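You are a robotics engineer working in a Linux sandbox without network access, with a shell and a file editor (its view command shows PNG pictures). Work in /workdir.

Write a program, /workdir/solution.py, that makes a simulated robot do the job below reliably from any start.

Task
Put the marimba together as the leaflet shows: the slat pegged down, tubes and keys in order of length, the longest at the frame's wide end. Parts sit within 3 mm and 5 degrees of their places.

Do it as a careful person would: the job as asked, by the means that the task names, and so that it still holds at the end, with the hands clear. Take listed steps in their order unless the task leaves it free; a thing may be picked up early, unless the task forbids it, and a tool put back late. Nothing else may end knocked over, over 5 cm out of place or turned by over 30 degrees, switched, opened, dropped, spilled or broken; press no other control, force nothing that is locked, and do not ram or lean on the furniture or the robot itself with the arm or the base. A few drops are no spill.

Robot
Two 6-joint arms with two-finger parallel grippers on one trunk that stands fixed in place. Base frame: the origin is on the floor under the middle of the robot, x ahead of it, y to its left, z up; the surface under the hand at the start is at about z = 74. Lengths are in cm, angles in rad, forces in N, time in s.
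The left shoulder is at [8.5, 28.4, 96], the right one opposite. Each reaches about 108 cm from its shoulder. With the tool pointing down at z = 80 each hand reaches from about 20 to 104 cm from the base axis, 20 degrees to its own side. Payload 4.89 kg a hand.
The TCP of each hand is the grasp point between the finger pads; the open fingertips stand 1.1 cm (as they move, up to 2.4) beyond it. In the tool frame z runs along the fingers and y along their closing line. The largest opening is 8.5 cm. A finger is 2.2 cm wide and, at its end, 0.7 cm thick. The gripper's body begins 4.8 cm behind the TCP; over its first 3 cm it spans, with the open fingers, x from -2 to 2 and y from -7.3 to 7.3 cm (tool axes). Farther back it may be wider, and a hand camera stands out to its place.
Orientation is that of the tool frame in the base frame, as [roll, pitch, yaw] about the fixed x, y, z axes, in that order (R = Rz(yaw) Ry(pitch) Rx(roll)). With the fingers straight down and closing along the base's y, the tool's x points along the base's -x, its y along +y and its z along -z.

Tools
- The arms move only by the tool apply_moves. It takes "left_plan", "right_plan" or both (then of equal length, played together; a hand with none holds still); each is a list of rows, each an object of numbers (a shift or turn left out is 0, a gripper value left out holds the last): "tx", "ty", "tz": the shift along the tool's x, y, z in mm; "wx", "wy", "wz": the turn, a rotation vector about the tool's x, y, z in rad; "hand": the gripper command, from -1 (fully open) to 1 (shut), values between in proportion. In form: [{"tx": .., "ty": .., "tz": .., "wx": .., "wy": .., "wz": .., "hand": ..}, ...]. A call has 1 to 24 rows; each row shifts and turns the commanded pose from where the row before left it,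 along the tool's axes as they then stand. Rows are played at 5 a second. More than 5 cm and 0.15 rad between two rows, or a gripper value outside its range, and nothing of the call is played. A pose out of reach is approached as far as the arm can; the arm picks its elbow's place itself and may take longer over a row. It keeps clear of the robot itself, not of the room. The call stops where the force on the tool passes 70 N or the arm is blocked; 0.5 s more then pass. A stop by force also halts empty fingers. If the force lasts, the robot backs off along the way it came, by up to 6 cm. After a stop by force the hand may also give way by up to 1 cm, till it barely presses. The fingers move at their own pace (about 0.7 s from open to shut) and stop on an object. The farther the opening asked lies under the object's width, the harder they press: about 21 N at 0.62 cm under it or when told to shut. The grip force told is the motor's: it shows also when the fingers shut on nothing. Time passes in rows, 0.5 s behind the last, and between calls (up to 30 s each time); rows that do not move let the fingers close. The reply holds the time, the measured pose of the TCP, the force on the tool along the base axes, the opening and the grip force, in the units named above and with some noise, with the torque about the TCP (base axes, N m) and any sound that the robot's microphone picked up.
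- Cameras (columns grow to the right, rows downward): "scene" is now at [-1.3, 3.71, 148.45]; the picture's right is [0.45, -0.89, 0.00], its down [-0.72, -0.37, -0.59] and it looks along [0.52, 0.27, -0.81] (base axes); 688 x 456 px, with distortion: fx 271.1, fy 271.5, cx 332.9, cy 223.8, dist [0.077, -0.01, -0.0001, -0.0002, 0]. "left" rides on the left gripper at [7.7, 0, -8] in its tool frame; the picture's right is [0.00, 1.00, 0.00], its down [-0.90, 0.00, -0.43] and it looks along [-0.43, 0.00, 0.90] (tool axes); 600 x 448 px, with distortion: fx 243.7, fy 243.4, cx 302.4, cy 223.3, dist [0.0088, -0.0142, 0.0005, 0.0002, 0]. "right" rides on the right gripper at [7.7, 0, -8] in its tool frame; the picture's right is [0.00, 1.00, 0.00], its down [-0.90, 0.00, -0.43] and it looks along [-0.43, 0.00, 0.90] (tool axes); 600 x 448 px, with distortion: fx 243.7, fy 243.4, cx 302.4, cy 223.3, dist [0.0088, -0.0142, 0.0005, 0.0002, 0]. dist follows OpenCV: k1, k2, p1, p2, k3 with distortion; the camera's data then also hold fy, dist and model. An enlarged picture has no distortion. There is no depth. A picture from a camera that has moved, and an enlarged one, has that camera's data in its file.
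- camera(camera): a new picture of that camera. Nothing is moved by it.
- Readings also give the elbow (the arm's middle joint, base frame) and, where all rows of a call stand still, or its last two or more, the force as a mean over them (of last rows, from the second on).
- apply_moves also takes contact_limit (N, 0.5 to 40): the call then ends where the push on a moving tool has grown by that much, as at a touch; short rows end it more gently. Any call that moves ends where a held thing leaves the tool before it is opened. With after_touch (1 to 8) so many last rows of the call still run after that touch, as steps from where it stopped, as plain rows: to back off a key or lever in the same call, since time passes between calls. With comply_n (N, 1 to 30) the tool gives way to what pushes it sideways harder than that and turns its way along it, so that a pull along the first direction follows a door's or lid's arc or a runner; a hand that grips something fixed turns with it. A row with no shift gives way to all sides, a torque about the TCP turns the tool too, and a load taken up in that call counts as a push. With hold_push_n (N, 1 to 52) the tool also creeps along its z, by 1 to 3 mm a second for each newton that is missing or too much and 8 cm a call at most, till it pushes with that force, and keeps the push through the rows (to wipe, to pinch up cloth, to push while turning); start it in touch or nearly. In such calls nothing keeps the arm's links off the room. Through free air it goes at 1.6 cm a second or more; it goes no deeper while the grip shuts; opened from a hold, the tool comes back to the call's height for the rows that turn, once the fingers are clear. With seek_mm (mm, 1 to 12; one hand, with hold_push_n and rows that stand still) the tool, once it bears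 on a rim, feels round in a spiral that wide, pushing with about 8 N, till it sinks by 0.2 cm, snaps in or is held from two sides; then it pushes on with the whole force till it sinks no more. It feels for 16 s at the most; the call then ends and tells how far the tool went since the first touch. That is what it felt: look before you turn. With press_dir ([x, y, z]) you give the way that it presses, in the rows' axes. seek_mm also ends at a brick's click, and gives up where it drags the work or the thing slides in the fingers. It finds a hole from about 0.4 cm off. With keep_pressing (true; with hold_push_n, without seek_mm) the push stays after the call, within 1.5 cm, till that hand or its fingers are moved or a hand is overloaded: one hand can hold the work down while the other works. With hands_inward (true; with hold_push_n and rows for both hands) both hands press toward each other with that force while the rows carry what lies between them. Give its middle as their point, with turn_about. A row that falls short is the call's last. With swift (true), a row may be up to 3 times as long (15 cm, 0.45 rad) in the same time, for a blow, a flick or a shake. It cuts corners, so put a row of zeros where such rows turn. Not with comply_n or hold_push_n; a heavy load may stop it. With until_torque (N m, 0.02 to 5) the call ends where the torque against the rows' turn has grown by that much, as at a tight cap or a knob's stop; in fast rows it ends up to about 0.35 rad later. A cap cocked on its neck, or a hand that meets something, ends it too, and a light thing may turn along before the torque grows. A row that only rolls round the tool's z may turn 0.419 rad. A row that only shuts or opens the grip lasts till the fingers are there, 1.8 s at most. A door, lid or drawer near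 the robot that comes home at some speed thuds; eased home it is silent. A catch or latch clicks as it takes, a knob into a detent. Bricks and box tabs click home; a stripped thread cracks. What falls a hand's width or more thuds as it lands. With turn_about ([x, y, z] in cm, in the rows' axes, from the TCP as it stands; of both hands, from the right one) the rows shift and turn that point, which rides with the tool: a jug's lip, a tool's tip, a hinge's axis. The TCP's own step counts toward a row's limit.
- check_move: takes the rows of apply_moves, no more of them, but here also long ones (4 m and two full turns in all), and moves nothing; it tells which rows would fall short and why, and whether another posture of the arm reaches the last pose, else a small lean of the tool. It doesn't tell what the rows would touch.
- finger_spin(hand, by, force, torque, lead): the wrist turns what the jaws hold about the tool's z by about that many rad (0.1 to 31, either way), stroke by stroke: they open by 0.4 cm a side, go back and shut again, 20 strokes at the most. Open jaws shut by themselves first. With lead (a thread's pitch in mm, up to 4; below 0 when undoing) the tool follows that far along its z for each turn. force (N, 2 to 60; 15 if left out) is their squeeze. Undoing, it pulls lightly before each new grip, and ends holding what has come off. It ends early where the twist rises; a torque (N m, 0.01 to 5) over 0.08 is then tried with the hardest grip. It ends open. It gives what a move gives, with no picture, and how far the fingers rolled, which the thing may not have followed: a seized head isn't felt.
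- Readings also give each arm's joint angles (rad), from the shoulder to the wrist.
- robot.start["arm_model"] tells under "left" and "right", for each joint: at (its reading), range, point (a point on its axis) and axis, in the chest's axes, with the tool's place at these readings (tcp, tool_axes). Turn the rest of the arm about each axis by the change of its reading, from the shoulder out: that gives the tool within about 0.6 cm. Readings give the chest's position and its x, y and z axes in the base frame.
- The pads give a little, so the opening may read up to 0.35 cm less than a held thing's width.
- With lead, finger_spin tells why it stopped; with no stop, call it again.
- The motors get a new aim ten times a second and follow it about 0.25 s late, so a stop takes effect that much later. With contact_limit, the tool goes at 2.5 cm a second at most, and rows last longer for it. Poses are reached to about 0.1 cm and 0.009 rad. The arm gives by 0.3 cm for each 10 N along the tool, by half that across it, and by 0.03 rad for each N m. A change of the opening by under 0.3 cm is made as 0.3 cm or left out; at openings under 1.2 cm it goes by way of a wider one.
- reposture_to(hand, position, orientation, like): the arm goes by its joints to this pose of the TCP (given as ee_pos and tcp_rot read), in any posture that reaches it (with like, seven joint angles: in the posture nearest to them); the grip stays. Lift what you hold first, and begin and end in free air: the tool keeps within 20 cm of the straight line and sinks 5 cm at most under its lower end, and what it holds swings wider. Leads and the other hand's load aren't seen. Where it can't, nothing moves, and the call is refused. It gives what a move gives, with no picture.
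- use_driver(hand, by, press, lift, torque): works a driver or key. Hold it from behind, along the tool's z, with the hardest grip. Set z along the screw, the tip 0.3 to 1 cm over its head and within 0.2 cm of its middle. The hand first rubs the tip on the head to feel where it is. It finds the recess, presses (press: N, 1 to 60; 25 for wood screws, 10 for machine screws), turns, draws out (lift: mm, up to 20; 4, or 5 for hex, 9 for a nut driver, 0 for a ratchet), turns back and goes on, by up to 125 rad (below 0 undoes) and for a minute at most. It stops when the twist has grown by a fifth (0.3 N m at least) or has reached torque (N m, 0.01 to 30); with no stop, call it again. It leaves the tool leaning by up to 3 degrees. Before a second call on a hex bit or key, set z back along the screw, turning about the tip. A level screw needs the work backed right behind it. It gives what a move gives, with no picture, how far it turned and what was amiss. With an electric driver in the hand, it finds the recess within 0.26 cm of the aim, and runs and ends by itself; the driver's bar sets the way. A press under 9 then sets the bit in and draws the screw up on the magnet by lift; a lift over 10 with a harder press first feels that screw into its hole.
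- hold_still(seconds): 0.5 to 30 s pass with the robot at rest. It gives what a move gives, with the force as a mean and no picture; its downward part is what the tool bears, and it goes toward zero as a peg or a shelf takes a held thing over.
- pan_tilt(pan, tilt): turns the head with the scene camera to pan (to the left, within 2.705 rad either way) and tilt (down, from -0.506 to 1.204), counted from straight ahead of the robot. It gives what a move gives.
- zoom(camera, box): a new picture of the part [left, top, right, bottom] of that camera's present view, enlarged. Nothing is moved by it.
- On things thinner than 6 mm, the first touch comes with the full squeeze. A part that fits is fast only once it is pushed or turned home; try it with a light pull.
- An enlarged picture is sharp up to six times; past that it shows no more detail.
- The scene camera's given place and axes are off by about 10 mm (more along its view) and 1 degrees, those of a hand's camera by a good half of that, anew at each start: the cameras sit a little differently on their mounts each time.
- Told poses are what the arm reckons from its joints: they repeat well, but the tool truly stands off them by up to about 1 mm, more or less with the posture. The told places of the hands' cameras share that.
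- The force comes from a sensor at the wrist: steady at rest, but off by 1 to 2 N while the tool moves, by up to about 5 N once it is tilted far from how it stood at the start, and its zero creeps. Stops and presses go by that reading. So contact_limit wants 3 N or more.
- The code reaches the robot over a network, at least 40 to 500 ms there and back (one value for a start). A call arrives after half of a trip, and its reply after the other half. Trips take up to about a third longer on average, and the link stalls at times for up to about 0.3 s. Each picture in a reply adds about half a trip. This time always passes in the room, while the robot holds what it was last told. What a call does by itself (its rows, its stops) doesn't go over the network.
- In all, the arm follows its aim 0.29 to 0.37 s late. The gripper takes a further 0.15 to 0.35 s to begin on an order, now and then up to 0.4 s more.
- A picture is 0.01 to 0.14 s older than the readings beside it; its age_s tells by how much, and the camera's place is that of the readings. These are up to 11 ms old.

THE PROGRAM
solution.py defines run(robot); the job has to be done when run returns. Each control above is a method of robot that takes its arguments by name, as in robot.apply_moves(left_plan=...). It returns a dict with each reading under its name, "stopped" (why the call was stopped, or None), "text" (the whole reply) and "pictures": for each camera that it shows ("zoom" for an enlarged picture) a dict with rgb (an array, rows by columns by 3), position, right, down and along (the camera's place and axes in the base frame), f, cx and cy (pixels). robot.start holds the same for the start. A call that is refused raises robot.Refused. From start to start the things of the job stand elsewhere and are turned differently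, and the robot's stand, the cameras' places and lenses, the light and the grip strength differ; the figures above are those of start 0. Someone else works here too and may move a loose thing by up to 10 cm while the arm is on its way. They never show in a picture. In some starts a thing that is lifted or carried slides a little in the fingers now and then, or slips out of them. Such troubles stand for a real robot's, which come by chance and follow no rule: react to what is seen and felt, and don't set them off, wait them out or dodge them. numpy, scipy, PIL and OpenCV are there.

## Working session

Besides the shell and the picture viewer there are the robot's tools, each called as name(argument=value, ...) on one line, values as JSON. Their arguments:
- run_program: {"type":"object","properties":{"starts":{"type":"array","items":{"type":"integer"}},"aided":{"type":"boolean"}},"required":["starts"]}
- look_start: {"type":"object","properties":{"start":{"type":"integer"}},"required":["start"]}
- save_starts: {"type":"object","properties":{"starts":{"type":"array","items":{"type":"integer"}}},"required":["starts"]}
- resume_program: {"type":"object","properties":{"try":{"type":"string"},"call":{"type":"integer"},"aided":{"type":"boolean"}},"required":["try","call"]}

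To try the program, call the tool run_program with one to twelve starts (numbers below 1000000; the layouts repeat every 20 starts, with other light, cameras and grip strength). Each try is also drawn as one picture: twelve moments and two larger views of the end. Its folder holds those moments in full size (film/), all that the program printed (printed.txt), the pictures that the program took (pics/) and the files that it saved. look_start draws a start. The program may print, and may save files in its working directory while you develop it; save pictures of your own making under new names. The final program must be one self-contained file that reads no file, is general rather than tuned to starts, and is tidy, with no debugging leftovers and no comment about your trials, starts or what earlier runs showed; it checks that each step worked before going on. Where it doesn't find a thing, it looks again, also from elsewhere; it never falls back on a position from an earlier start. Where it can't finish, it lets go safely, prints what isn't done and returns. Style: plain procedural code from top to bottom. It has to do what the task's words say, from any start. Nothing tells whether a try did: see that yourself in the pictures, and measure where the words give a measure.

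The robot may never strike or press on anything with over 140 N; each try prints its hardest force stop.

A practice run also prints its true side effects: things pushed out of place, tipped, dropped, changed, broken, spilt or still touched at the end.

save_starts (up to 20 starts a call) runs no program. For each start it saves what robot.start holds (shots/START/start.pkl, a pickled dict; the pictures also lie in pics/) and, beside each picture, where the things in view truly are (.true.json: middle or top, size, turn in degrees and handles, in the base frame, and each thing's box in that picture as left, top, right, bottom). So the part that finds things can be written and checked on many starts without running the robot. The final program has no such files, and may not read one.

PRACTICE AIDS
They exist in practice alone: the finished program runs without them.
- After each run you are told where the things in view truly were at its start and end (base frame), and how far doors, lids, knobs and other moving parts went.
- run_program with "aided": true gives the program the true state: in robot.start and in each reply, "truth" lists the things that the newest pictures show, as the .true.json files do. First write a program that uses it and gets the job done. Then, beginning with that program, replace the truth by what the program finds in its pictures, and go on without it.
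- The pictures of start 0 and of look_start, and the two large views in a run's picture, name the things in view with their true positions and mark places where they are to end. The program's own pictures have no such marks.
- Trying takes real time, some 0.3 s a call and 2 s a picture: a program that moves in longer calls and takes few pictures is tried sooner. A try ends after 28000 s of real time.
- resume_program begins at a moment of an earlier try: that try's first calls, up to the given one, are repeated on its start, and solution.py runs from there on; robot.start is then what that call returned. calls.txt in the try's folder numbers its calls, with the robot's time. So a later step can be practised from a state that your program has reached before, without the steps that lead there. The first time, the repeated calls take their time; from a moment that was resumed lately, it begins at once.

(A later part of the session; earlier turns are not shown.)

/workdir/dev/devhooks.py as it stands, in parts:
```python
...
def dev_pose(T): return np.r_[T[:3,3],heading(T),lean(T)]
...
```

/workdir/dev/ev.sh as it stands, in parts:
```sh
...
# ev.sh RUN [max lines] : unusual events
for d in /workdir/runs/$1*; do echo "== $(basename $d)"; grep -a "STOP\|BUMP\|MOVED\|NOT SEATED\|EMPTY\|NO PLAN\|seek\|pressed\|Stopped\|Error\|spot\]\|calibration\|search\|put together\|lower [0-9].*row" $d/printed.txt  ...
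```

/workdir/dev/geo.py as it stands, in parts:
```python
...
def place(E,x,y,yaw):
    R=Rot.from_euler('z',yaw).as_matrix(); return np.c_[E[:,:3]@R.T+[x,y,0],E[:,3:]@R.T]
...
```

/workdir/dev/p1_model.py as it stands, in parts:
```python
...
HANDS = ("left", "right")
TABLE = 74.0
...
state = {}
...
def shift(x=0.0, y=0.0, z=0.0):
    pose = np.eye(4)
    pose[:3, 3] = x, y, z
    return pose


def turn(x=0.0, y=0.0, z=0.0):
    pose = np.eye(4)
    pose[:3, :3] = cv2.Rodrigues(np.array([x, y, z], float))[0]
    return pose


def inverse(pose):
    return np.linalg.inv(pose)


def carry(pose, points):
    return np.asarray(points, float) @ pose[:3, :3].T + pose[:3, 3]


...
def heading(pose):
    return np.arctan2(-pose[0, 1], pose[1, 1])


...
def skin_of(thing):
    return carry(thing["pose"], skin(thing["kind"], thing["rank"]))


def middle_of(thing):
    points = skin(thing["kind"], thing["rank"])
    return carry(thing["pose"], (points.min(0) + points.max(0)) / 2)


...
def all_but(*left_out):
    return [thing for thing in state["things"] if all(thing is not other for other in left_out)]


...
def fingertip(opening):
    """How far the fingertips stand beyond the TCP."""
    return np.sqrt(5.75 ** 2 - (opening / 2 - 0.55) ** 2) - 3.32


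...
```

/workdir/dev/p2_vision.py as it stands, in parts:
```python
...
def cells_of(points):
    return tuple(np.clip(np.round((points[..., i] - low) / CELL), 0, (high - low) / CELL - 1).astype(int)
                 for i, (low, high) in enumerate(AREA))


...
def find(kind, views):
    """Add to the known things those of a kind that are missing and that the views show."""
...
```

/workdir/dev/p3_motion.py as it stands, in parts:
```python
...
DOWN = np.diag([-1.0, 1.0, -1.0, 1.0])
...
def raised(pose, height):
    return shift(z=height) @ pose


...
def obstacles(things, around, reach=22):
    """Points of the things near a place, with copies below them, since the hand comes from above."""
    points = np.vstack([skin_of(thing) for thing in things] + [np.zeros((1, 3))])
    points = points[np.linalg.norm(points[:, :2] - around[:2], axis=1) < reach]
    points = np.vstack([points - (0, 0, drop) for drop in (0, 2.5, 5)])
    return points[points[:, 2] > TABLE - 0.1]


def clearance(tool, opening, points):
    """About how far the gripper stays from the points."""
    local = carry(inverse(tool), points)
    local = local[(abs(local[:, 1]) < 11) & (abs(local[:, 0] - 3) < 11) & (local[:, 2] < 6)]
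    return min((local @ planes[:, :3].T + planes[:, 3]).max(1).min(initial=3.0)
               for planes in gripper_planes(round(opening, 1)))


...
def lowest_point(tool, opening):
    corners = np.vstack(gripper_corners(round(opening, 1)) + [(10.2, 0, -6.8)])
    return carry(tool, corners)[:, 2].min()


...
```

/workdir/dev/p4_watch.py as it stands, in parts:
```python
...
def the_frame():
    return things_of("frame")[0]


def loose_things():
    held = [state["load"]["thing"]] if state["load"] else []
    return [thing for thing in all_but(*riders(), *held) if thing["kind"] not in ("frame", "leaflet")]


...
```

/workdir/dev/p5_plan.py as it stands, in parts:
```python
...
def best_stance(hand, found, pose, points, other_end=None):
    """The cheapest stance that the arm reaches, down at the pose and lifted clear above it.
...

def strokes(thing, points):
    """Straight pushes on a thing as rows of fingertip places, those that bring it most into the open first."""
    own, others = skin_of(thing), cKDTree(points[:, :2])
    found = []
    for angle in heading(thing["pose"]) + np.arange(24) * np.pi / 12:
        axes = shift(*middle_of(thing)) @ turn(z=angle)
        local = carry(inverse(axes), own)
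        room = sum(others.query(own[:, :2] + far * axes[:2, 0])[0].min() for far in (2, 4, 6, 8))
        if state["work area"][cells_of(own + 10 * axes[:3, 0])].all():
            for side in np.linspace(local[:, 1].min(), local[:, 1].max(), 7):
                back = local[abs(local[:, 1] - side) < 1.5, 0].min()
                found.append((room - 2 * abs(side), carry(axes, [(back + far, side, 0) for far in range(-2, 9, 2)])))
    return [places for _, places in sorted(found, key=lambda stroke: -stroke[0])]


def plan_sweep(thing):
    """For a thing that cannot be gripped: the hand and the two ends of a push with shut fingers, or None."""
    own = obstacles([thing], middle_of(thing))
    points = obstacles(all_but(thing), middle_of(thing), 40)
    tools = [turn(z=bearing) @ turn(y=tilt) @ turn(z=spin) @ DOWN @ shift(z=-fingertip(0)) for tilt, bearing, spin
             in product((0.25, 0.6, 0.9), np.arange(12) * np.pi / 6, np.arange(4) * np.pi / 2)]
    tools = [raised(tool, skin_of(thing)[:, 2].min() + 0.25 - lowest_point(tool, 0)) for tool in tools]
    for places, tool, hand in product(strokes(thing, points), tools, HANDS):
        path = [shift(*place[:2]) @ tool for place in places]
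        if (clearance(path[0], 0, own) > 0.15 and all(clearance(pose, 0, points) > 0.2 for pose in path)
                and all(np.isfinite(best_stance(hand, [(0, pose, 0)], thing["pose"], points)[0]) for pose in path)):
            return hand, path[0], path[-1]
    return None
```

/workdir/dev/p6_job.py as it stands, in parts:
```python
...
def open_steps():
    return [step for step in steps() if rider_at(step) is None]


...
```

run_program(starts=[41,50,49,43,40,44,57,46], aided=true)

```text
start 41: the program ran to its end; ended at 1956 s after 745 calls; force stops 0; side effects: none; picture: runs/028_start41/film.png
truly, at the start (base frame, cm): marimba frame middle [56.1, 20.6, 81.7], turned -89.0 degrees; tube slat middle [37.7, 18.9, 74.4], turned -79.0 degrees; slat peg middle [46.3, -20.3, 76.3], turned 77.0 degrees; slat peg middle [50.4, -25.6, 76.1], turned -45.0 degrees; longest bamboo tube middle [35.5, -5.4, 79.8], turned 26.0 degrees; longest marimba key middle [55.3, 53.0, 74.5], turned -177.0 degrees; second longest marimba key middle [43.2, 57.6, 74.5], turned -9.0 degrees; third longest bamboo tube middle [43.7, -4.9, 78.9], turned -92.0 degrees; third longest marimba key middle [69.4, 54.4, 74.5], turned 147.0 degrees; middle bamboo tube middle [36.1, 48.6, 78.4], turned -168.0 degrees; middle marimba key middle [55.3, -12.2, 74.5], turned 1.0 degrees; third shortest bamboo tube middle [38.2, -16.5, 78.0], turned 17.0 degrees; third shortest marimba key middle [50.0, 51.2, 74.5], turned 1.0 degrees; second shortest bamboo tube middle [30.8, 56.9, 77.5], turned 19.0 degrees; second shortest marimba key middle [64.5, -15.4, 74.5], turned -169.0 degrees; shortest bamboo tube middle [35.6, -22.8, 77.1], turned -12.0 degrees
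truly, at the end (base frame, cm): marimba frame middle [56.1, 20.6, 81.7], turned -89.0 degrees; tube slat middle [56.2, 20.5, 84.9], turned -89.0 degrees; slat peg middle [56.4, 2.2, 84.9], turned 80.0 degrees; slat peg middle [55.9, 39.0, 84.9], turned -5.0 degrees; longest bamboo tube middle [55.9, 34.8, 81.4], turned -8.0 degrees; longest marimba key middle [55.9, 35.0, 88.2], turned 91.0 degrees; second longest bamboo tube middle [56.1, 30.1, 81.8], turned 54.0 degrees; second longest marimba key middle [56.0, 30.1, 88.2], turned -89.0 degrees; third longest bamboo tube middle [56.1, 25.3, 82.3], turned -103.0 degrees; third longest marimba key middle [56.1, 25.4, 88.2], turned 91.0 degrees; middle bamboo tube middle [56.2, 20.5, 82.7], turned 144.0 degrees; middle marimba key middle [56.1, 20.6, 88.2], turned 91.0 degrees; third shortest bamboo tube middle [56.3, 15.7, 83.2], turned 109.0 degrees; third shortest marimba key middle [56.1, 15.7, 88.2], turned 91.0 degrees; second shortest bamboo tube middle [56.3, 10.9, 83.6], turned 24.0 degrees; second shortest marimba key middle [56.2, 11.0, 88.2], turned -89.0 degrees

start 50: the program ran to its end; ended at 988 s after 269 calls; force stops 0; side effects: none; picture: runs/028_start50/film.png
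truly, at the start (base frame, cm): marimba frame middle [57.4, 20.4, 81.7], turned -83.0 degrees; tube slat middle [38.3, 23.9, 74.4], turned -84.0 degrees; slat peg middle [48.6, -6.7, 76.1], turned -79.0 degrees; slat peg middle [49.6, -12.3, 76.1], turned -161.0 degrees; longest bamboo tube middle [38.2, 0.1, 79.8], turned 31.0 degrees; longest marimba key middle [63.6, 57.8, 74.5], turned -2.0 degrees; second longest bamboo tube middle [43.6, 63.0, 79.3], turned 178.0 degrees; second longest marimba key middle [49.3, 53.6, 74.5], turned 0.0 degrees; third longest bamboo tube middle [43.2, -8.8, 78.9], turned 30.0 degrees; third longest marimba key middle [76.6, 53.6, 74.5], turned 2.0 degrees; middle bamboo tube middle [36.3, 48.0, 78.4], turned -15.0 degrees; middle marimba key middle [60.5, -13.0, 74.5], turned 2.0 degrees; third shortest bamboo tube middle [41.7, -33.0, 78.0], turned -12.0 degrees; third shortest marimba key middle [56.3, 52.5, 74.5], turned 16.0 degrees; second shortest bamboo tube middle [43.7, 49.8, 77.5], turned 27.0 degrees; second shortest marimba key middle [71.2, -15.5, 74.5], turned -20.0 degrees
truly, at the end (base frame, cm): marimba frame middle [57.4, 20.4, 81.7], turned -83.0 degrees; tube slat middle [57.4, 20.4, 84.9], turned -83.0 degrees; slat peg middle [55.2, 38.6, 84.9], turned -87.0 degrees; slat peg middle [62.2, 24.7, 74.8], turned 85.0 degrees; longest bamboo tube middle [38.2, 0.1, 79.8], turned 31.0 degrees; longest marimba key middle [63.6, 57.8, 74.5], turned -2.0 degrees; second longest bamboo tube middle [43.6, 63.0, 79.3], turned 178.0 degrees; second longest marimba key middle [49.3, 53.6, 74.5], turned 0.0 degrees; third longest bamboo tube middle [41.0, 12.9, 78.9], turned 45.0 degrees; third longest marimba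 key middle [76.6, 53.6, 74.5], turned 2.0 degrees; middle bamboo tube middle [36.3, 48.0, 78.4], turned -15.0 degrees; middle marimba key middle [60.5, -13.0, 74.5], turned 2.0 degrees; third shortest bamboo tube middle [41.7, -33.0, 78.0], turned -12.0 degrees; third shortest marimba key middle [56.3, 52.5, 74.5], turned 16.0 degrees; second shortest bamboo tube middle [43.7, 49.8, 77.5], turned 27.0 degrees; second shortest marimba key middle [71.2, -15.5, 74.5], turned -20.0 degrees

start 49: the program ran to its end; ended at 1014 s after 341 calls; force stops 0; side effects: none; picture: runs/028_start49/film.png
truly, at the start (base frame, cm): marimba frame middle [49.8, 23.8, 81.7], turned -99.0 degrees; tube slat middle [28.8, 22.8, 74.4], turned -82.0 degrees; slat peg middle [35.4, -4.5, 76.1], turned -132.0 degrees; slat peg middle [40.1, -16.4, 76.2], turned 72.0 degrees; longest bamboo tube middle [29.7, -5.3, 79.8], turned -89.0 degrees; longest marimba key middle [50.1, 59.1, 74.5], turned 2.0 degrees; second longest bamboo tube middle [26.1, 69.6, 79.3], turned -10.0 degrees; second longest marimba key middle [34.5, 64.8, 74.5], turned 9.0 degrees; third longest bamboo tube middle [40.6, -1.9, 78.9], turned -88.0 degrees; third longest marimba key middle [62.1, 59.9, 74.5], turned -23.0 degrees; middle bamboo tube middle [29.9, 46.5, 78.4], turned 86.0 degrees; middle marimba key middle [51.4, -12.2, 74.5], turned -2.0 degrees; third shortest bamboo tube middle [34.3, -27.2, 78.0], turned -137.0 degrees; third shortest marimba key middle [43.0, 63.0, 74.5], turned 3.0 degrees; second shortest bamboo tube middle [27.7, 61.0, 77.5], turned 100.0 degrees; second shortest marimba key middle [58.8, -9.5, 74.5], turned 8.0 degrees
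truly, at the end (base frame, cm): marimba frame middle [49.9, 23.8, 81.7], turned -99.0 degrees; tube slat middle [49.9, 23.9, 84.9], turned -99.0 degrees; slat peg middle [40.9, 26.4, 74.8], turned 15.0 degrees; slat peg middle [52.7, 42.0, 84.9], turned 78.0 degrees; longest bamboo tube middle [29.7, -5.3, 79.8], turned -89.0 degrees; longest marimba key middle [50.1, 59.1, 74.5], turned 2.0 degrees; second longest bamboo tube middle [26.1, 69.6, 79.3], turned -10.0 degrees; second longest marimba key middle [34.5, 64.8, 74.5], turned 9.0 degrees; third longest bamboo tube middle [40.6, -1.8, 78.9], turned -89.0 degrees; third longest marimba key middle [62.1, 59.9, 74.5], turned -23.0 degrees; middle bamboo tube middle [29.9, 46.5, 78.4], turned 86.0 degrees; middle marimba key middle [51.4, -12.2, 74.5], turned -2.0 degrees; third shortest bamboo tube middle [34.3, -27.2, 78.0], turned -137.0 degrees; third shortest marimba key middle [43.0, 63.0, 74.5], turned 3.0 degrees; second shortest bamboo tube middle [27.7, 61.0, 77.5], turned 100.0 degrees; second shortest marimba key middle [58.8, -9.5, 74.5], turned 8.0 degrees

start 43: the program ran to its end; ended at 1370 s after 514 calls; force stops 0; side effects: marimba tube on the floor; picture: runs/028_start43/film.png
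truly, at the start (base frame, cm): marimba frame middle [50.2, 11.4, 81.7], turned -93.0 degrees; tube slat middle [35.4, 16.4, 74.4], turned -87.0 degrees; slat peg middle [30.4, -21.9, 76.1], turned 92.0 degrees; slat peg middle [34.7, -31.3, 76.1], turned 154.0 degrees; longest bamboo tube middle [32.6, -9.3, 79.8], turned -73.0 degrees; longest marimba key middle [58.6, 45.7, 74.5], turned -14.0 degrees; second longest bamboo tube middle [37.8, 57.2, 79.3], turned 70.0 degrees; second longest marimba key middle [43.5, 44.0, 74.5], turned 0.0 degrees; third longest bamboo tube middle [42.9, -15.5, 78.9], turned -148.0 degrees; third longest marimba key middle [72.1, 44.0, 74.5], turned 14.0 degrees; middle bamboo tube middle [34.3, 43.1, 78.4], turned 163.0 degrees; middle marimba key middle [56.0, -20.3, 74.5], turned 8.0 degrees; third shortest bamboo tube middle [27.4, -27.8, 78.0], turned 52.0 degrees; third shortest marimba key middle [49.8, 45.0, 74.5], turned 5.0 degrees; second shortest bamboo tube middle [37.9, 50.0, 77.5], turned 39.0 degrees; second shortest marimba key middle [64.0, -25.0, 74.5], turned 173.0 degrees
truly, at the end (base frame, cm): marimba frame middle [50.2, 11.4, 81.7], turned -93.0 degrees; tube slat middle [50.2, 11.3, 84.9], turned -93.0 degrees; slat peg middle [49.4, -7.1, 84.9], turned 78.0 degrees; slat peg middle [51.1, 29.7, 84.9], turned 138.0 degrees; longest bamboo tube middle [51.0, 25.7, 81.4], turned 125.0 degrees; longest marimba key middle [58.6, 45.7, 74.5], turned -14.0 degrees; second longest bamboo tube middle [50.6, 20.8, 81.8], turned 52.0 degrees; second longest marimba key middle [43.5, 44.0, 74.5], turned 0.0 degrees; third longest bamboo tube middle [50.5, 16.1, 82.3], turned -151.0 degrees; third longest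 marimba key middle [72.1, 44.0, 74.5], turned 14.0 degrees; middle bamboo tube middle [50.2, 11.2, 82.7], turned -169.0 degrees; middle marimba key middle [56.0, -20.3, 74.5], turned 8.0 degrees; third shortest bamboo tube middle [41.3, -19.4, 1.7], turned -116.0 degrees; third shortest marimba key middle [49.8, 45.0, 74.5], turned 5.0 degrees; second shortest marimba key middle [64.0, -25.0, 74.5], turned 173.0 degrees; shortest bamboo tube middle [36.4, -19.7, 77.1], turned -108.0 degrees

start 40: the program ran to its end; ended at 495 s after 115 calls; force stops 0; side effects: none; picture: runs/028_start40/film.png
truly, at the start (base frame, cm): marimba frame middle [52.3, 31.2, 81.7], turned -93.0 degrees; tube slat middle [34.4, 30.5, 74.4], turned 98.0 degrees; slat peg middle [44.7, -1.3, 76.1], turned -43.0 degrees; slat peg middle [45.9, -17.7, 76.1], turned -175.0 degrees; longest bamboo tube middle [33.1, 6.5, 79.8], turned 118.0 degrees; longest marimba key middle [56.8, 63.9, 74.5], turned -2.0 degrees; second longest bamboo tube middle [38.7, 80.8, 79.3], turned -167.0 degrees; second longest marimba key middle [41.1, 64.7, 74.5], turned 177.0 degrees; third longest bamboo tube middle [42.2, 6.1, 78.9], turned 126.0 degrees; third longest marimba key middle [72.0, 68.2, 74.5], turned 133.0 degrees; middle bamboo tube middle [33.7, 59.3, 78.4], turned 33.0 degrees; middle marimba key middle [56.2, -5.8, 74.5], turned -8.0 degrees; third shortest bamboo tube middle [35.8, -2.9, 78.0], turned 136.0 degrees; third shortest marimba key middle [48.0, 64.6, 74.5], turned 170.0 degrees; second shortest bamboo tube middle [35.0, 67.5, 77.5], turned -102.0 degrees; second shortest marimba key middle [66.1, 0.3, 74.5], turned -17.0 degrees
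truly, at the end (base frame, cm): marimba frame middle [52.3, 31.2, 81.7], turned -93.0 degrees; tube slat middle [38.2, 29.1, 82.6], turned 161.0 degrees; slat peg middle [44.7, -1.3, 76.1], turned -43.0 degrees; slat peg middle [45.9, -17.7, 76.1], turned -175.0 degrees; longest bamboo tube middle [33.1, 6.5, 79.8], turned 118.0 degrees; longest marimba key middle [56.8, 63.9, 74.5], turned -2.0 degrees; third longest bamboo tube middle [42.2, 6.1, 78.9], turned 126.0 degrees; third longest marimba key middle [72.0, 68.2, 74.5], turned 133.0 degrees; middle marimba key middle [56.2, -5.8, 74.5], turned -8.0 degrees; third shortest bamboo tube middle [35.8, -2.9, 78.0], turned 136.0 degrees; second shortest marimba key middle [66.1, 0.3, 74.5], turned -17.0 degrees; shortest bamboo tube middle [35.5, -12.6, 77.1], turned -95.0 degrees; shortest marimba key middle [50.3, -4.2, 74.5], turned 0.0 degrees

start 44: the program ran to its end; ended at 1755 s after 674 calls; force stops 0; side effects: marimba tube on the floor; picture: runs/028_start44/film.png
truly, at the start (base frame, cm): marimba frame middle [54.0, 24.3, 81.7], turned -91.0 degrees; tube slat middle [36.9, 24.5, 74.4], turned -89.0 degrees; slat peg middle [35.1, -14.5, 76.1], turned 52.0 degrees; slat peg middle [45.9, -21.3, 76.1], turned -19.0 degrees; longest bamboo tube middle [32.6, -0.8, 79.8], turned 0.0 degrees; longest marimba key middle [55.6, 63.7, 74.5], turned 1.0 degrees; second longest bamboo tube middle [30.6, 61.8, 79.3], turned 159.0 degrees; second longest marimba key middle [38.0, 58.4, 74.5], turned 8.0 degrees; third longest bamboo tube middle [42.7, -4.2, 78.9], turned -87.0 degrees; third longest marimba key middle [65.9, 62.5, 74.5], turned -174.0 degrees; middle bamboo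 tube middle [31.3, 49.6, 78.4], turned -169.0 degrees; middle marimba key middle [57.0, -12.1, 74.5], turned -7.0 degrees; third shortest bamboo tube middle [38.3, -27.7, 78.0], turned 33.0 degrees; third shortest marimba key middle [45.4, 62.6, 74.5], turned -6.0 degrees; second shortest bamboo tube middle [30.1, 56.0, 77.5], turned -95.0 degrees; second shortest marimba key middle [70.7, -14.1, 74.5], turned -27.0 degrees
truly, at the end (base frame, cm): marimba frame middle [54.0, 24.2, 81.7], turned -91.0 degrees; tube slat middle [53.9, 24.4, 84.9], turned -91.0 degrees; slat peg middle [53.6, 5.9, 84.9], turned 99.0 degrees; slat peg middle [54.4, 42.7, 84.9], turned 25.0 degrees; longest bamboo tube middle [54.2, 38.8, 81.4], turned 71.0 degrees; longest marimba key middle [55.6, 63.7, 74.5], turned 1.0 degrees; second longest bamboo tube middle [54.1, 33.9, 81.8], turned 172.0 degrees; second longest marimba key middle [38.0, 58.4, 74.5], turned 8.0 degrees; third longest bamboo tube middle [54.0, 29.2, 82.3], turned -48.0 degrees; third longest marimba key middle [65.9, 62.5, 74.5], turned -174.0 degrees; middle bamboo tube middle [53.9, 24.4, 82.7], turned -155.0 degrees; middle marimba key middle [57.0, -12.1, 74.5], turned -7.0 degrees; third shortest bamboo tube middle [53.9, 19.6, 83.2], turned 32.0 degrees; third shortest marimba key middle [45.4, 62.6, 74.5], turned -6.0 degrees; second shortest bamboo tube middle [-5.9, 30.6, 1.6], turned -77.0 degrees; second shortest marimba key middle [70.7, -14.1, 74.5], turned -27.0 degrees

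start 57: the program ran to its end; ended at 1713 s after 659 calls; force stops 0; side effects: none; picture: runs/028_start57/film.png
truly, at the start (base frame, cm): marimba frame middle [60.4, 15.2, 81.7], turned -86.0 degrees; tube slat middle [44.3, 15.8, 74.4], turned -95.0 degrees; slat peg middle [45.0, -9.4, 76.1], turned 6.0 degrees; slat peg middle [39.6, -29.2, 74.8], turned 89.0 degrees; longest bamboo tube middle [38.1, -10.1, 79.8], turned 91.0 degrees; longest marimba key middle [60.8, 51.2, 74.5], turned 5.0 degrees; second longest bamboo tube middle [38.7, 62.6, 79.3], turned -30.0 degrees; second longest marimba key middle [47.0, 50.8, 74.5], turned 4.0 degrees; third longest bamboo tube middle [49.8, -9.8, 78.9], turned 10.0 degrees; third longest marimba key middle [86.3, 36.6, 74.5], turned 84.0 degrees; middle bamboo tube middle [39.1, 41.2, 78.4], turned -98.0 degrees; middle marimba key middle [62.1, -22.6, 74.5], turned 0.0 degrees; third shortest bamboo tube middle [39.4, -25.2, 78.0], turned -120.0 degrees; third shortest marimba key middle [53.4, 48.6, 74.5], turned -8.0 degrees; second shortest bamboo tube middle [40.7, 52.6, 77.5], turned -81.0 degrees; second shortest marimba key middle [74.2, -16.1, 74.5], turned 6.0 degrees
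truly, at the end (base frame, cm): marimba frame middle [60.4, 15.3, 81.7], turned -86.0 degrees; tube slat middle [60.2, 15.3, 84.9], turned -86.0 degrees; slat peg middle [59.1, 33.7, 84.9], turned 79.0 degrees; slat peg middle [61.5, -3.1, 84.9], turned 149.0 degrees; longest bamboo tube middle [59.2, 29.7, 81.4], turned 57.0 degrees; longest marimba key middle [59.3, 29.6, 88.2], turned -86.0 degrees; second longest bamboo tube middle [59.6, 24.9, 81.8], turned 3.0 degrees; second longest marimba key middle [59.6, 24.8, 88.2], turned -86.0 degrees; third longest bamboo tube middle [59.9, 20.2, 82.3], turned -1.0 degrees; third longest marimba key middle [60.1, 20.0, 88.2], turned 93.0 degrees; middle bamboo tube middle [60.2, 15.2, 82.7], turned -79.0 degrees; middle marimba key middle [60.3, 15.3, 88.2], turned -86.0 degrees; third shortest bamboo tube middle [60.6, 10.5, 83.2], turned -129.0 degrees; third shortest marimba key middle [55.1, 51.4, 75.5], turned 162.0 degrees; second shortest bamboo tube middle [60.9, 5.7, 83.6], turned -49.0 degrees; second shortest marimba key middle [74.2, -16.1, 74.5], turned 6.0 degrees

start 46: the program ran to its end; ended at 1633 s after 438 calls; force stops 0; side effects: none; picture: runs/028_start46/film.png
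truly, at the start (base frame, cm): marimba frame middle [52.0, 7.4, 81.7], turned -90.0 degrees; tube slat middle [34.6, 9.1, 74.4], turned -83.0 degrees; slat peg middle [44.1, -15.3, 76.1], turned 123.0 degrees; slat peg middle [45.7, -21.3, 76.1], turned -38.0 degrees; longest bamboo tube middle [31.1, -19.5, 79.8], turned -80.0 degrees; longest marimba key middle [54.8, 48.3, 74.5], turned -2.0 degrees; second longest bamboo tube middle [37.9, 53.6, 79.3], turned -144.0 degrees; second longest marimba key middle [44.4, 47.0, 74.5], turned 4.0 degrees; third longest bamboo tube middle [36.9, -17.9, 78.9], turned -109.0 degrees; third longest marimba key middle [64.0, 38.7, 74.5], turned 18.0 degrees; middle bamboo tube middle [37.4, 33.1, 78.4], turned -21.0 degrees; middle marimba key middle [56.5, -23.5, 74.5], turned 0.0 degrees; third shortest bamboo tube middle [40.2, -38.4, 78.0], turned 178.0 degrees; third shortest marimba key middle [49.8, 43.5, 74.5], turned 0.0 degrees; second shortest bamboo tube middle [35.0, 46.5, 77.5], turned 123.0 degrees; second shortest marimba key middle [68.1, -25.1, 74.5], turned 133.0 degrees
truly, at the end (base frame, cm): marimba frame middle [52.0, 7.4, 81.7], turned -90.0 degrees; tube slat middle [51.9, 7.5, 84.9], turned -90.0 degrees; slat peg middle [51.2, 12.0, 74.8], turned -111.0 degrees; slat peg middle [52.0, 25.9, 84.9], turned -34.0 degrees; longest bamboo tube middle [31.1, -19.5, 79.8], turned -80.0 degrees; longest marimba key middle [54.8, 48.3, 74.5], turned -2.0 degrees; second longest bamboo tube middle [37.9, 53.6, 79.3], turned -144.0 degrees; second longest marimba key middle [44.4, 47.0, 74.5], turned 4.0 degrees; third longest bamboo tube middle [66.1, -5.2, 78.9], turned -77.0 degrees; third longest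 marimba key middle [64.0, 38.7, 74.5], turned 18.0 degrees; middle bamboo tube middle [37.4, 33.1, 78.4], turned -21.0 degrees; middle marimba key middle [56.5, -23.5, 74.5], turned 0.0 degrees; third shortest bamboo tube middle [40.2, -38.4, 78.0], turned 178.0 degrees; third shortest marimba key middle [49.8, 43.5, 74.5], turned 0.0 degrees; second shortest bamboo tube middle [35.0, 46.5, 77.5], turned 123.0 degrees; second shortest marimba key middle [68.1, -25.1, 74.5], turned 133.0 degrees
```

```bash
cd /workdir/dev; cp final_v2.py ../solution.py; for s in 49 50 46 57 40; do echo "== $s"; grep -a "STOP\|BUMP\|MOVED\|NOT SEATED\|NO PLAN\|Stopped\|Error\|spot\]\|found peg" ../runs/028_start$s/printed.txt | sed 's/   / /; s/stopped in row/row/; s/\([ [-]\)0\./\1./g' | cut -c1-140 | tail -22; done
```

```text
== 49
262/57 NO PLAN the peg at the narrow end
262/57 STOP SWEEP left [41.20 27.26 78.02 .52 .90] [31.53 24.68 78.02 .52 .90]
272/59 found peg 0 .94 [40.88 26.31 74.80] 1.57 err[-.02 -.09 .00]
272/59 NO PLAN the peg at the narrow end
272/59 STOP SWEEP left [41.56 26.70 78.02 .52 .90] [32.94 21.62 78.02 .52 .90]
282/61 found peg 0 .93 [40.85 26.30 74.81] 1.57 err[-.05 -.10 .01]
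282/61 NO PLAN the peg at the narrow end
282/61 STOP SWEEP left [41.53 26.69 78.04 .52 .90] [32.92 21.60 78.04 .52 .90]
295/63 found peg 0 .89 [40.87 26.31 74.81] 1.57 err[-.03 -.09 .01]
295/63 NO PLAN the peg at the narrow end
295/63 STOP SWEEP left [41.19 27.28 78.03 .52 .90] [31.53 24.69 78.03 .52 .90]
308/65 found peg 0 .91 [40.86 26.31 74.81] 1.57 err[-.04 -.09 .01]
308/65 NO PLAN the peg at the narrow end
308/65 STOP SWEEP left [41.55 26.69 78.03 .52 .90] [32.90 21.66 78.03 .52 .90]
318/67 found peg 0 .94 [40.87 26.29 74.80] 1.57 err[-.03 -.11 .00]
318/67 NO PLAN the peg at the narrow end
318/67 STOP SWEEP left [41.19 27.26 78.02 .52 .90] [31.53 24.64 78.02 .52 .90]
329/69 found peg 0 .92 [40.87 26.30 74.80] 1.57 err[-.03 -.10 .00]
329/69 NO PLAN the peg at the narrow end
329/69 STOP SWEEP left [41.20 27.26 78.02 .52 .90] [31.53 24.69 78.02 .52 .90]
340/71 found peg 0 .92 [40.85 26.28 74.80] 1.57 err[-.05 -.12 -.00]
Stopped: the peg at the narrow end cannot be brought to its place
== 50
216/44 found peg 0 .87 [63.03 23.66 74.80] 1.56 err[-.07 -.24 .00]
216/44 NO PLAN the peg at the narrow end
216/44 STOP SWEEP left [65.61 27.92 76.85 -2.62 .60] [67.11 18.03 76.85 -2.62 .60]
228/46 found peg 0 .93 [62.90 21.72 74.80] 1.56 err[-.10 -.18 -.00]
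228/46 NO PLAN the peg at the narrow end
228/46 STOP SWEEP left [66.42 19.79 76.64 1.57 .60] [65.80 29.77 76.64 1.57 .60]
239/48 found peg 0 .97 [62.07 24.61 74.79] 1.56 err[-.13 -.09 -.01]
239/48 NO PLAN the peg at the narrow end
243/50 found peg 0 .95 [62.05 24.61 74.79] 1.57 err[-.15 -.09 -.01]
243/50 NO PLAN the peg at the narrow end
247/52 found peg 0 .97 [62.06 24.59 74.79] 1.57 err[-.14 -.11 -.01]
247/52 NO PLAN the peg at the narrow end
251/54 found peg 0 .92 [62.06 24.56 74.81] 1.57 err[-.14 -.14 .01]
251/54 NO PLAN the peg at the narrow end
255/56 found peg 0 .93 [62.04 24.59 74.80] 1.57 err[-.16 -.11 .00]
255/56 NO PLAN the peg at the narrow end
259/58 found peg 0 .93 [62.06 24.56 74.80] 1.57 err[-.14 -.14 -.00]
259/58 NO PLAN the peg at the narrow end
263/60 found peg 0 .94 [62.05 24.58 74.80] 1.57 err[-.15 -.12 -.00]
263/60 NO PLAN the peg at the narrow end
267/62 found peg 0 .95 [62.05 24.58 74.80] 1.57 err[-.15 -.12 -.00]
Stopped: the peg at the narrow end cannot be brought to its place
== 46
384/79 found peg 0 .84 [51.17 11.94 74.80] 1.56 err[-.03 -.06 -.00]
384/79 NO PLAN the peg at the narrow end
389/81 found peg 0 .82 [51.16 11.94 74.80] 1.56 err[-.04 -.06 -.00]
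389/81 NO PLAN the peg at the narrow end
394/83 found peg 0 .80 [51.18 11.93 74.80] 1.56 err[-.02 -.07 -.00]
394/83 NO PLAN the peg at the narrow end
400/85 found peg 0 .86 [51.18 11.94 74.80] 1.56 err[-.02 -.06 -.00]
400/85 NO PLAN the peg at the narrow end
405/87 found peg 0 .85 [51.14 11.95 74.80] 1.56 err[-.06 -.05 .00]
405/87 NO PLAN the peg at the narrow end
410/89 found peg 0 .88 [51.19 11.95 74.80] 1.56 err[-.01 -.05 .00]
410/89 NO PLAN the peg at the narrow end
415/91 found peg 0 .81 [51.19 11.93 74.80] 1.56 err[-.01 -.07 -.00]
415/91 NO PLAN the peg at the narrow end
421/93 found peg 0 .87 [51.18 11.95 74.80] 1.56 err[-.02 -.05 -.00]
421/93 NO PLAN the peg at the narrow end
426/95 found peg 0 .85 [51.18 11.96 74.80] 1.56 err[-.02 -.04 .00]
426/95 NO PLAN the peg at the narrow end
431/97 found peg 0 .87 [51.18 11.93 74.80] 1.56 err[-.02 -.07 -.00]
431/97 NO PLAN the peg at the narrow end
437/99 found peg 0 .85 [51.19 11.94 74.80] 1.56 err[-.01 -.06 -.00]
Stopped: the peg at the narrow end cannot be brought to its place
== 57
31/14 found peg 0 .98 [45.04 -9.41 76.14] .00 err[.04 -.01 .04]
31/14 found peg 0 .86 [39.68 -29.21 74.80] 1.56 err[.08 -.01 -.00]
378/76 MOVED [[key 1]]
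478/95 STOP TESTDROP key 4 10 22 [55.94 34.67 94.21]
504/104 MOVED [[key 4]]
556/123 NO PLAN key 5
556/123 STOP SWEEP left [61.53 43.34 76.64 -.00 .25] [58.46 52.85 76.64 -.00 .25]
572/126 NO PLAN key 5
572/126 STOP SWEEP left [48.47 10.18 86.73 -1.57 .90] [48.03 20.17 86.73 -1.57 .90]
Stopped: key 5 cannot be found
== 40
31/14 found peg 0 .98 [45.72 -17.78 76.19] .01 err[-.18 -.08 .09]
31/14 found peg 0 .98 [44.59 -1.38 76.25] .02 err[-.11 -.08 .15]
43/16 STOP TESTDROP slat 0 13 34 [40.04 29.77 94.03]
Stopped: the slat cannot be found
```

```bash
cd /workdir/runs; ls | cut -d_ -f1 | uniq -c | tr '\n' ' '; echo; for d in 0{08,09,10,11,12,13,15,16,17,21,27,28}_*; do [ -f $d/printed.txt ] && awk -v d=$d '/ PLAN /{p=$3" "$4; pp=$0; sub(/.*seat\]|.*spot\]/,"",pp); split(pp,a," ")} /left the tool/ && !/TESTDROP/{s=$0; sub(/.*left the tool[^[]*/,"",s); split(s,b," "); print d, p, $4,$5, "from",a[1],a[2],"at",b[1],b[2],b[3]}' $d/printed.txt; done 2>/dev/null | tr -d '[]'
```

```text
      1 002       1 003       1 004       1 005       1 006       6 007       1 008       1 009       4 010       1 011       1 012       1 013       1 014       8 015       8 016      10 017      12 018       1 019       1 020       8 021       8 027       8 028 
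009_start2 key 2 stopped in from 81.68 51.32 at 81.64 51.17 79.14
010_start17 slat 0 stopped in from 44.00 13.41 at 44.94 13.73 94.06
010_start18 slat 0 stopped in from 34.75 23.24 at 34.81 23.25 79.37
010_start5 tube 6 stopped in from 35.31 -24.11 at 37.72 -21.13 98.89
013_start2 key 0 stopped in from 65.63 52.92 at 65.70 52.94 86.86
015_start1 tube 1 stopped in from 32.55 67.99 at 32.57 68.02 88.91
015_start1 key 6 stopped in from 50.21 -12.03 at 50.33 -11.87 92.82
015_start4 key 2 stopped in from 65.93 62.55 at 65.49 61.45 94.00
015_start4 key 2 stopped in from 67.85 62.47 at 67.74 62.50 79.53
015_start4 key 5 stopped in from 70.90 -14.21 at 70.64 -13.97 79.47
016_start12 key 1 stopped in from 46.79 61.40 at 46.80 61.30 86.90
016_start3 key 3 stopped in from 56.07 -20.25 at 56.08 -20.33 79.54
016_start8 key 6 stopped in from 55.57 -16.38 at 55.60 -15.78 94.20
016_start9 key 0 stopped in from 50.13 59.15 at 50.10 59.17 88.64
016_start9 key 1 stopped in from 34.33 64.88 at 34.45 64.83 79.54
017_start14 tube 3 stopped in from 28.62 41.23 at 28.58 41.25 87.18
017_start19 slat 0 stopped in from 38.60 17.63 at 38.66 17.63 79.49
017_start19 tube 3 stopped in from 45.39 45.30 at 45.58 45.22 101.59
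017_start22 peg 0 stopped in from 55.15 -17.11 at 55.12 -16.87 96.04
017_start22 key 2 stopped in from 81.72 51.31 at 81.43 51.35 94.17
017_start38 tube 2 stopped in from 34.60 -10.11 at 34.61 -10.10 99.03
017_start38 key 5 stopped in from 71.84 -3.95 at 71.78 -4.06 89.34
017_start38 key 6 stopped in from 51.56 -11.76 at 51.48 -11.82 90.71
027_start184 key 2 stopped in from 65.96 62.52 at 65.82 62.46 91.70
027_start57 slat 0 stopped in from 44.47 18.14 at 44.41 18.08 88.56
027_start57 key 0 stopped in from 60.83 51.14 at 60.80 51.21 89.22
028_start41 tube 4 stopped in from 34.32 -12.00 at 34.16 -11.92 91.21
028_start41 tube 4 stopped in from 33.97 -6.14 at 35.59 -4.45 95.13
028_start50 peg 0 stopped in from 41.01 -5.71 at 59.77 -0.00 90.81
```

```bash
cd /workdir/dev; ./lg.sh 028_start57 95 127 | grep -av "load start\|review\| frame " | cut -c1-150 | head -70; cat lg.sh; cat vw.py
```

```text
100/28 gripped 1.56 [-.03 .04 -.08] [1.94 -1.32 1.05]
104/29 load .90 err[-.11 -.16 .13]
104/29 slat hole [.06 .01 -.03] [.96 296]
104/29 misfit .07 8.61 .01 [-.06 .06 8.61]
108/29 hover 3.30 [.02 -.01 .00]
109/30 load .89 err[-.15 -.17 .11]
109/30 slat hole [.04 -.02 -.02] [.97 106]
109/30 misfit .08 3.21 .00 [.05 -.05 3.21]
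111/30 hover 3.30 [.05 .00 .00]
112/30 lower 2.00 2.11 [-1.93 .85 -.28] None
113/30 lower .53 1.59 [-1.40 1.20 -.10] row 9 (right hand):
114/30 ease [.29 .32]
116/30 lower .53 1.65 [-1.70 .60 -.20] row 5 (right hand):
117/30 ease [.29 .33]
119/30 lower .53 1.75 [-1.50 .40 -.40] row 5 (right hand):
120/30 ease [.21 -.10]
121/30 seek .54 row 4 (right hand): it sank and bears again, or i
126/30 pressed -.05
#!/bin/bash
# lg.sh run from to [extra exclude]
grep -v "load start\|review\|  found${4:+\|$4}" /workdir/runs/$1*/printed.txt | awk -F/ -v a=$2 -v b=$3 '$1+0>=a && $1+0<=b' | sed 's/   / /; s/stopped in row/row/; s/\([ [-]\)0\./\1./g' | cut -c1-170
# vw.py run n [n ...] : overlays of saved views (state as before the look; +1 suffix 'n+' uses next state)
exec(open('/workdir/dev/off.py').read())
exec(open('/workdir/dev/devhooks.py').read())
def rundir(r): return glob.glob(f'/workdir/runs/{r}*')[0] if '_' not in str(r) else f'/workdir/runs/{r}'
def getv(r,n,keep=False):
    d=pickle.load(open(f'{rundir(r)}/v{n:03d}.pkl','rb'));st=d['state'];p=d['picture'];p['rgb']=cv2.imdecode(p['png'],1)
    st['white']={h:(w[0] if isinstance(w,tuple) else w) for h,w in st['white'].items()}
    if not keep:
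        state.clear();state.update(st);sh=ground_grid(0).shape[:2];state['bare']=np.unpackbits(st['bare'])[:sh[0]*sh[1]].reshape(sh).astype(bool);_D['truth']=d['truth']
    v=make_view(d['hand'],p,st['opening'][d['hand']]);v['rgb']=p['rgb'];return v
if sys.argv[0].endswith('vw.py'):
    ims=[];crop=sys.argv[2]
    for n in sys.argv[3:]:
        v=getv(sys.argv[1],int(n))
        if crop=='c': ims.append(overlay(v,state['things'],3.5,False)[540:1100,800:1320])
        elif crop=='r': ims.append(v['rgb'][:400])
        elif crop=='z': ims.append(overlay(v,[],3.5,False)[540:1100,800:1320])
        else: ims.append(overlay(v,state['things'],1.25,False)[:500])
    save(ims,min(len(ims),3 if crop in 'cz' else 2))
```

```bash
cd /workdir/dev; grep -an "left the tool" ../runs/028_start50/printed.txt | cut -c1-200; n=$(grep -a "left the tool" ../runs/028_start50/printed.txt | head -1 | cut -d/ -f1); ./lg.sh 028_start50 $((n-45)) $((n+3)) " frame \|WORLD"; echo; ./lg.sh 028_start57 470 600 " frame \|WORLD\|search"; grep -a "found key" ../runs/028_start57/printed.txt | tail -6
```

```text
141:183/38 STOP left stopped in row 1 (left hand): the held thing left the tool; the commanded pose is now the measured one [59.77 -0.00 90.81 1.69 0.53] [59.83 -0.19 90.49 1.70 0.52] 0.00 [2.00 0.68 
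139/34 PLAN peg 0 left 7.07 2.20 [name kind rank seat] [41.01 -5.71 76.37 -2.85 1.05] [1.03 .00 4.94]
159/36 gripped 1.48 [-.66 .00 .35] [3.26 -4.95 2.05]
166/37 load 1.00 err[.09 -.03 .06]
166/37 slat hole [-.06 -.07 -.02] [.96 205]
166/37 misfit .13 8.98 .00 [-.05 .01 8.98]
176/37 hover 3.30 [.07 -.03 .01]
177/38 load .99 err[.11 -.01 .00]
177/38 slat hole [-.08 -.04 -.02] [.98 176]
177/38 misfit .27 3.29 .01 [-.23 .01 3.29]
183/38 STOP left row 1 (left hand): the held thing left the tool; the commanded pose is now the measured one [59.77 -.00 90.81 1.69 .53] [59.83 -.19 90.49 1.70 .52] .00 [
183/38 hover 3.30 [.07 -.01 .00]
183/38 EMPTY HAND False

475/95 gripped 3.00 [-.02 .03 -.00] [.24 -.30 1.11]
478/95 STOP TESTDROP key 4 10 22 [55.94 34.67 94.21]
478/95 EMPTY HAND False
495/100 RESYNC [.44 .05 -.32] [-1.16 -.99 -1.07]
498/101 RESYNC [-.37 -.25 .50] [-1.16 -.99 -1.07]
502/103 PLAN key 4 left 3.44 4.50 [name kind rank seat] [30.71 29.69 77.38 1.51 .25] [-.00 .00 2.53]
504/104 MOVED [[key 4]]
514/107 RESYNC [-.13 -.40 .32] [-1.07 -1.09 -1.07]
517/108 RESYNC [.50 .32 -.62] [-1.07 -1.09 -1.07]
529/112 RESYNC [-.70 -.08 .47] [-1.07 -1.09 -1.07]
535/114 RESYNC [.80 -.46 -.25] [-1.07 -1.09 -1.07]
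546/118 RESYNC [-.69 .55 .26] [-1.07 -1.09 -1.07]
555/122 RESYNC [.74 -.18 -.34] [-1.27 -1.09 -1.37]
556/123 NO PLAN key 5
556/123 STOP SWEEP left [61.53 43.34 76.64 -.00 .25] [58.46 52.85 76.64 -.00 .25]
558/123 RESYNC [-.50 .43 -.13] [-.26 -.69 -2.00]
571/125 RESYNC [.16 -.48 -.21] [-1.56 .01 -1.44]
572/126 NO PLAN key 5
572/126 STOP SWEEP left [48.47 10.18 86.73 -1.57 .90] [48.03 20.17 86.73 -1.57 .90]
574/126 RESYNC [-.14 .08 1.10] [-.75 1.75 -.23]
591/130 RESYNC [1.00 -.24 -.38] [-.87 -.89 -1.76]
600/133 RESYNC [-.40 .41 .03] [-.87 -.89 -1.76]
31/14   found key 5 0.94 [74.16 -16.19 74.50] 0.00 err[-0.04 -0.09 0.00]
31/14   found key 2 0.85 [86.41 36.60 74.50] 0.00 err[0.11 -0.00 0.00]
384/78   found key 1 0.96 [43.38 58.21 74.50] 0.00 err[0.08 0.01 -0.00]
502/103   found key 4 0.61 [30.73 30.18 75.41] 0.25 err[-28.97 -16.92 -0.09]
556/123   found key 4 0.85 [59.76 46.97 75.35] 1.53 err[0.06 -0.13 -0.15]
572/126   found key 4 0.70 [50.90 20.61 85.38] 0.05 err[-4.20 -30.79 9.88]
```

```bash
cd /workdir/dev; python3 - <<'E'
s=open('p5_plan.py').read()
i=s.index('def strokes(')
s=s[:i]+'''def strokes(thing, points):
    """Short pushes that bring a thing more into the open, as rows of fingertip places, the best first."""
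    own, others = skin_of(thing), cKDTree(points[:, :2])
    found = []
    for angle in heading(thing["pose"]) + np.arange(24) * np.pi / 12:
        axes = shift(*middle_of(thing)) @ turn(z=angle)
        local = carry(inverse(axes), own)
        before, after = (others.query(own[:, :2] + far * axes[:2, 0])[0].min() for far in (0, 4))
        if after > before + 1 and state["work area"][cells_of(own + 7 * axes[:3, 0])].all():
            for side in np.linspace(local[:, 1].min(), local[:, 1].max(), 7):
                back = local[abs(local[:, 1] - side) < 1.5, 0].min()
                places = carry(axes, [(back + far, side, 0) for far in (-1.5, 0, 1.5, 3)])
                found.append((after - 0.5 * abs(side), places))
    return [places for _, places in sorted(found, key=lambda stroke: -stroke[0])]


def plan_sweep(thing):
    """For a thing on the table that cannot be gripped: the hand and the two ends of a push, or None."""
    if middle_of(thing)[2] > TABLE + 2.5:
        return None
    own = obstacles([thing], middle_of(thing))
    points = obstacles(all_but(thing), middle_of(thing), 40)
    tools = []
    for tilt, bearing, spin in product((0.25, 0.5, 0.8), np.arange(12) * np.pi / 6, np.arange(4) * np.pi / 2):
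        tool = turn(z=bearing) @ turn(y=tilt) @ turn(z=spin) @ DOWN @ shift(z=-fingertip(0))
        if lowest_point(tool, 0) > -0.9:
            tools.append(raised(tool, TABLE + 0.25 - lowest_point(tool, 0)))
    for places, tool, hand in product(strokes(thing, points), tools, HANDS):
        path = [shift(*place[:2]) @ tool for place in places]
        if (clearance(path[0], 0, own) > 0.15 and all(clearance(pose, 0, points) > 0.2 for pose in path)
                and all(np.isfinite(best_stance(hand, [(0, pose, 0)], thing["pose"], points)[0]) for pose in path)):
            return hand, path[0], path[-1]
    return None


'''
open('p5_plan.py','w').write(s)
E
grep -a "NO PLAN" ../runs/028_start49/printed.txt | head -1;  grep -a "NO PLAN\|found peg\|TESTDROP" ../runs/028_start50/printed.txt | head -9; grep -a "NO PLAN\|found peg\|TESTDROP\|SWEEP" ../runs/028_start46/printed.txt | head -12
cat > t14.py <<'E'
exec(open('/workdir/dev/vw.py').read())
for r,n in [a.split(':') for a in sys.argv[1:]]:
    n=int(n); getv(r,n); step=open_steps()[0]
    vs=[getv(r,k,True) for k in (n-1,n)]; find(step['kind'],vs)
    th=[t for t in loose_things() if (t['kind'],t['rank'])==(step['kind'],step['rank'])][0]
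    F=inverse(the_frame()['pose'])
    t=time.time(); s=plan_sweep(th); print(r,n,'in frame',carry(F,middle_of(th)),(F@th['pose'])[:3,2],'sweep',s and (s[0],dev_pose(F@s[1]@shift(z=2.4)),dev_pose(F@s[2]@shift(z=2.4))),f'{time.time()-t:.0f}s',flush=True)
E
python3 t14.py 028_start49:59 028_start50:44 028_start50:42 028_start50:40
```

```text
161/38 NO PLAN the peg at the narrow end
31/14   found peg 0 0.97 [48.58 -6.88 76.11] 0.01 err[-0.02 -0.18 0.01]
31/14   found peg 0 0.95 [49.58 -12.47 76.10] 0.01 err[-0.02 -0.17 -0.00]
114/29 STOP TESTDROP peg 0 8 23 [51.16 -10.19 96.67]
120/31   found peg 0 0.87 [43.50 -4.96 74.80] 1.57 err[-0.10 -0.16 0.00]
190/40   found peg 0 0.90 [67.08 18.27 74.79] 1.56 err[-0.12 -0.23 -0.01]
190/40 NO PLAN the peg at the narrow end
204/42   found peg 0 0.95 [66.25 19.43 74.79] 1.56 err[-0.05 -0.17 -0.01]
204/42 NO PLAN the peg at the narrow end
216/44   found peg 0 0.87 [63.03 23.66 74.80] 1.56 err[-0.07 -0.24 0.00]
30/14   found peg 0 0.97 [44.14 -15.40 76.11] 0.01 err[0.04 -0.10 0.01]
30/14   found peg 0 0.98 [45.81 -21.39 76.09] 0.01 err[0.11 -0.09 -0.01]
107/26 STOP TESTDROP peg 0 8 23 [46.69 -13.33 96.72]
114/28   found peg 0 0.92 [43.22 -21.83 74.76] 1.57 err[0.02 -0.03 -0.04]
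114/28   found peg 0 0.93 [42.67 -13.89 74.78] 1.57 err[0.17 -0.09 -0.02]
167/36 STOP TESTDROP peg 0 12 24 [44.12 16.97 96.11]
175/38   found peg 0 0.93 [51.15 11.94 74.80] 1.57 err[-0.05 -0.06 0.00]
195/41 NO PLAN the peg at the wide end
195/41 STOP SWEEP right [47.70 -15.84 76.59 -1.05 0.90] [37.77 -14.67 76.59 -1.05 0.90]
208/43   found peg 0 0.98 [42.42 -11.42 74.78] 1.56 err[0.12 -0.12 -0.02]
210/44   found peg 0 0.93 [51.19 12.02 74.80] 1.56 err[-0.01 0.02 -0.00]
228/47 NO PLAN the peg at the wide end
0/0   found peg 0 0.94 [40.88 26.31 74.80] 1.57 err[-0.02 -0.09 0.00]
028_start49 59 in frame [-1.2  -9.23  0.78] [ 0.91  0.41 -0.  ] sweep ('left', array([-3.19, -8.06,  0.5 ,  1.72,  0.25]), array([ -1.35, -12.17,   0.5 ,   1.72,   0.25])) 7s
0/0   found peg 0 0.87 [63.03 23.66 74.80] 1.56 err[-0.07 -0.24 0.00]
028_start50 44 in frame [-2.5   5.89  0.92] [ 0.53 -0.85 -0.01] sweep None 12s
0/0   found peg 0 0.95 [66.25 19.43 74.79] 1.56 err[-0.05 -0.17 -0.01]
028_start50 42 in frame [2.08 8.58 0.91] [ 0.59 -0.81 -0.01] sweep ('left', array([-0.08,  8.06,  0.9 , -1.17,  0.5 ]), array([ 2.76, 11.55,  0.9 , -1.17,  0.5 ])) 15s
0/0   found peg 0 0.90 [67.08 18.27 74.79] 1.56 err[-0.12 -0.23 -0.01]
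028_start50 40 in frame [3.33 9.27 0.9 ] [ 0.56 -0.83  0.  ] sweep ('left', array([ 1.6 ,  7.1 ,  0.89, -2.21,  0.8 ]), array([ 3.57, 11.14,  0.89, -2.21,  0.8 ])) 6s
```

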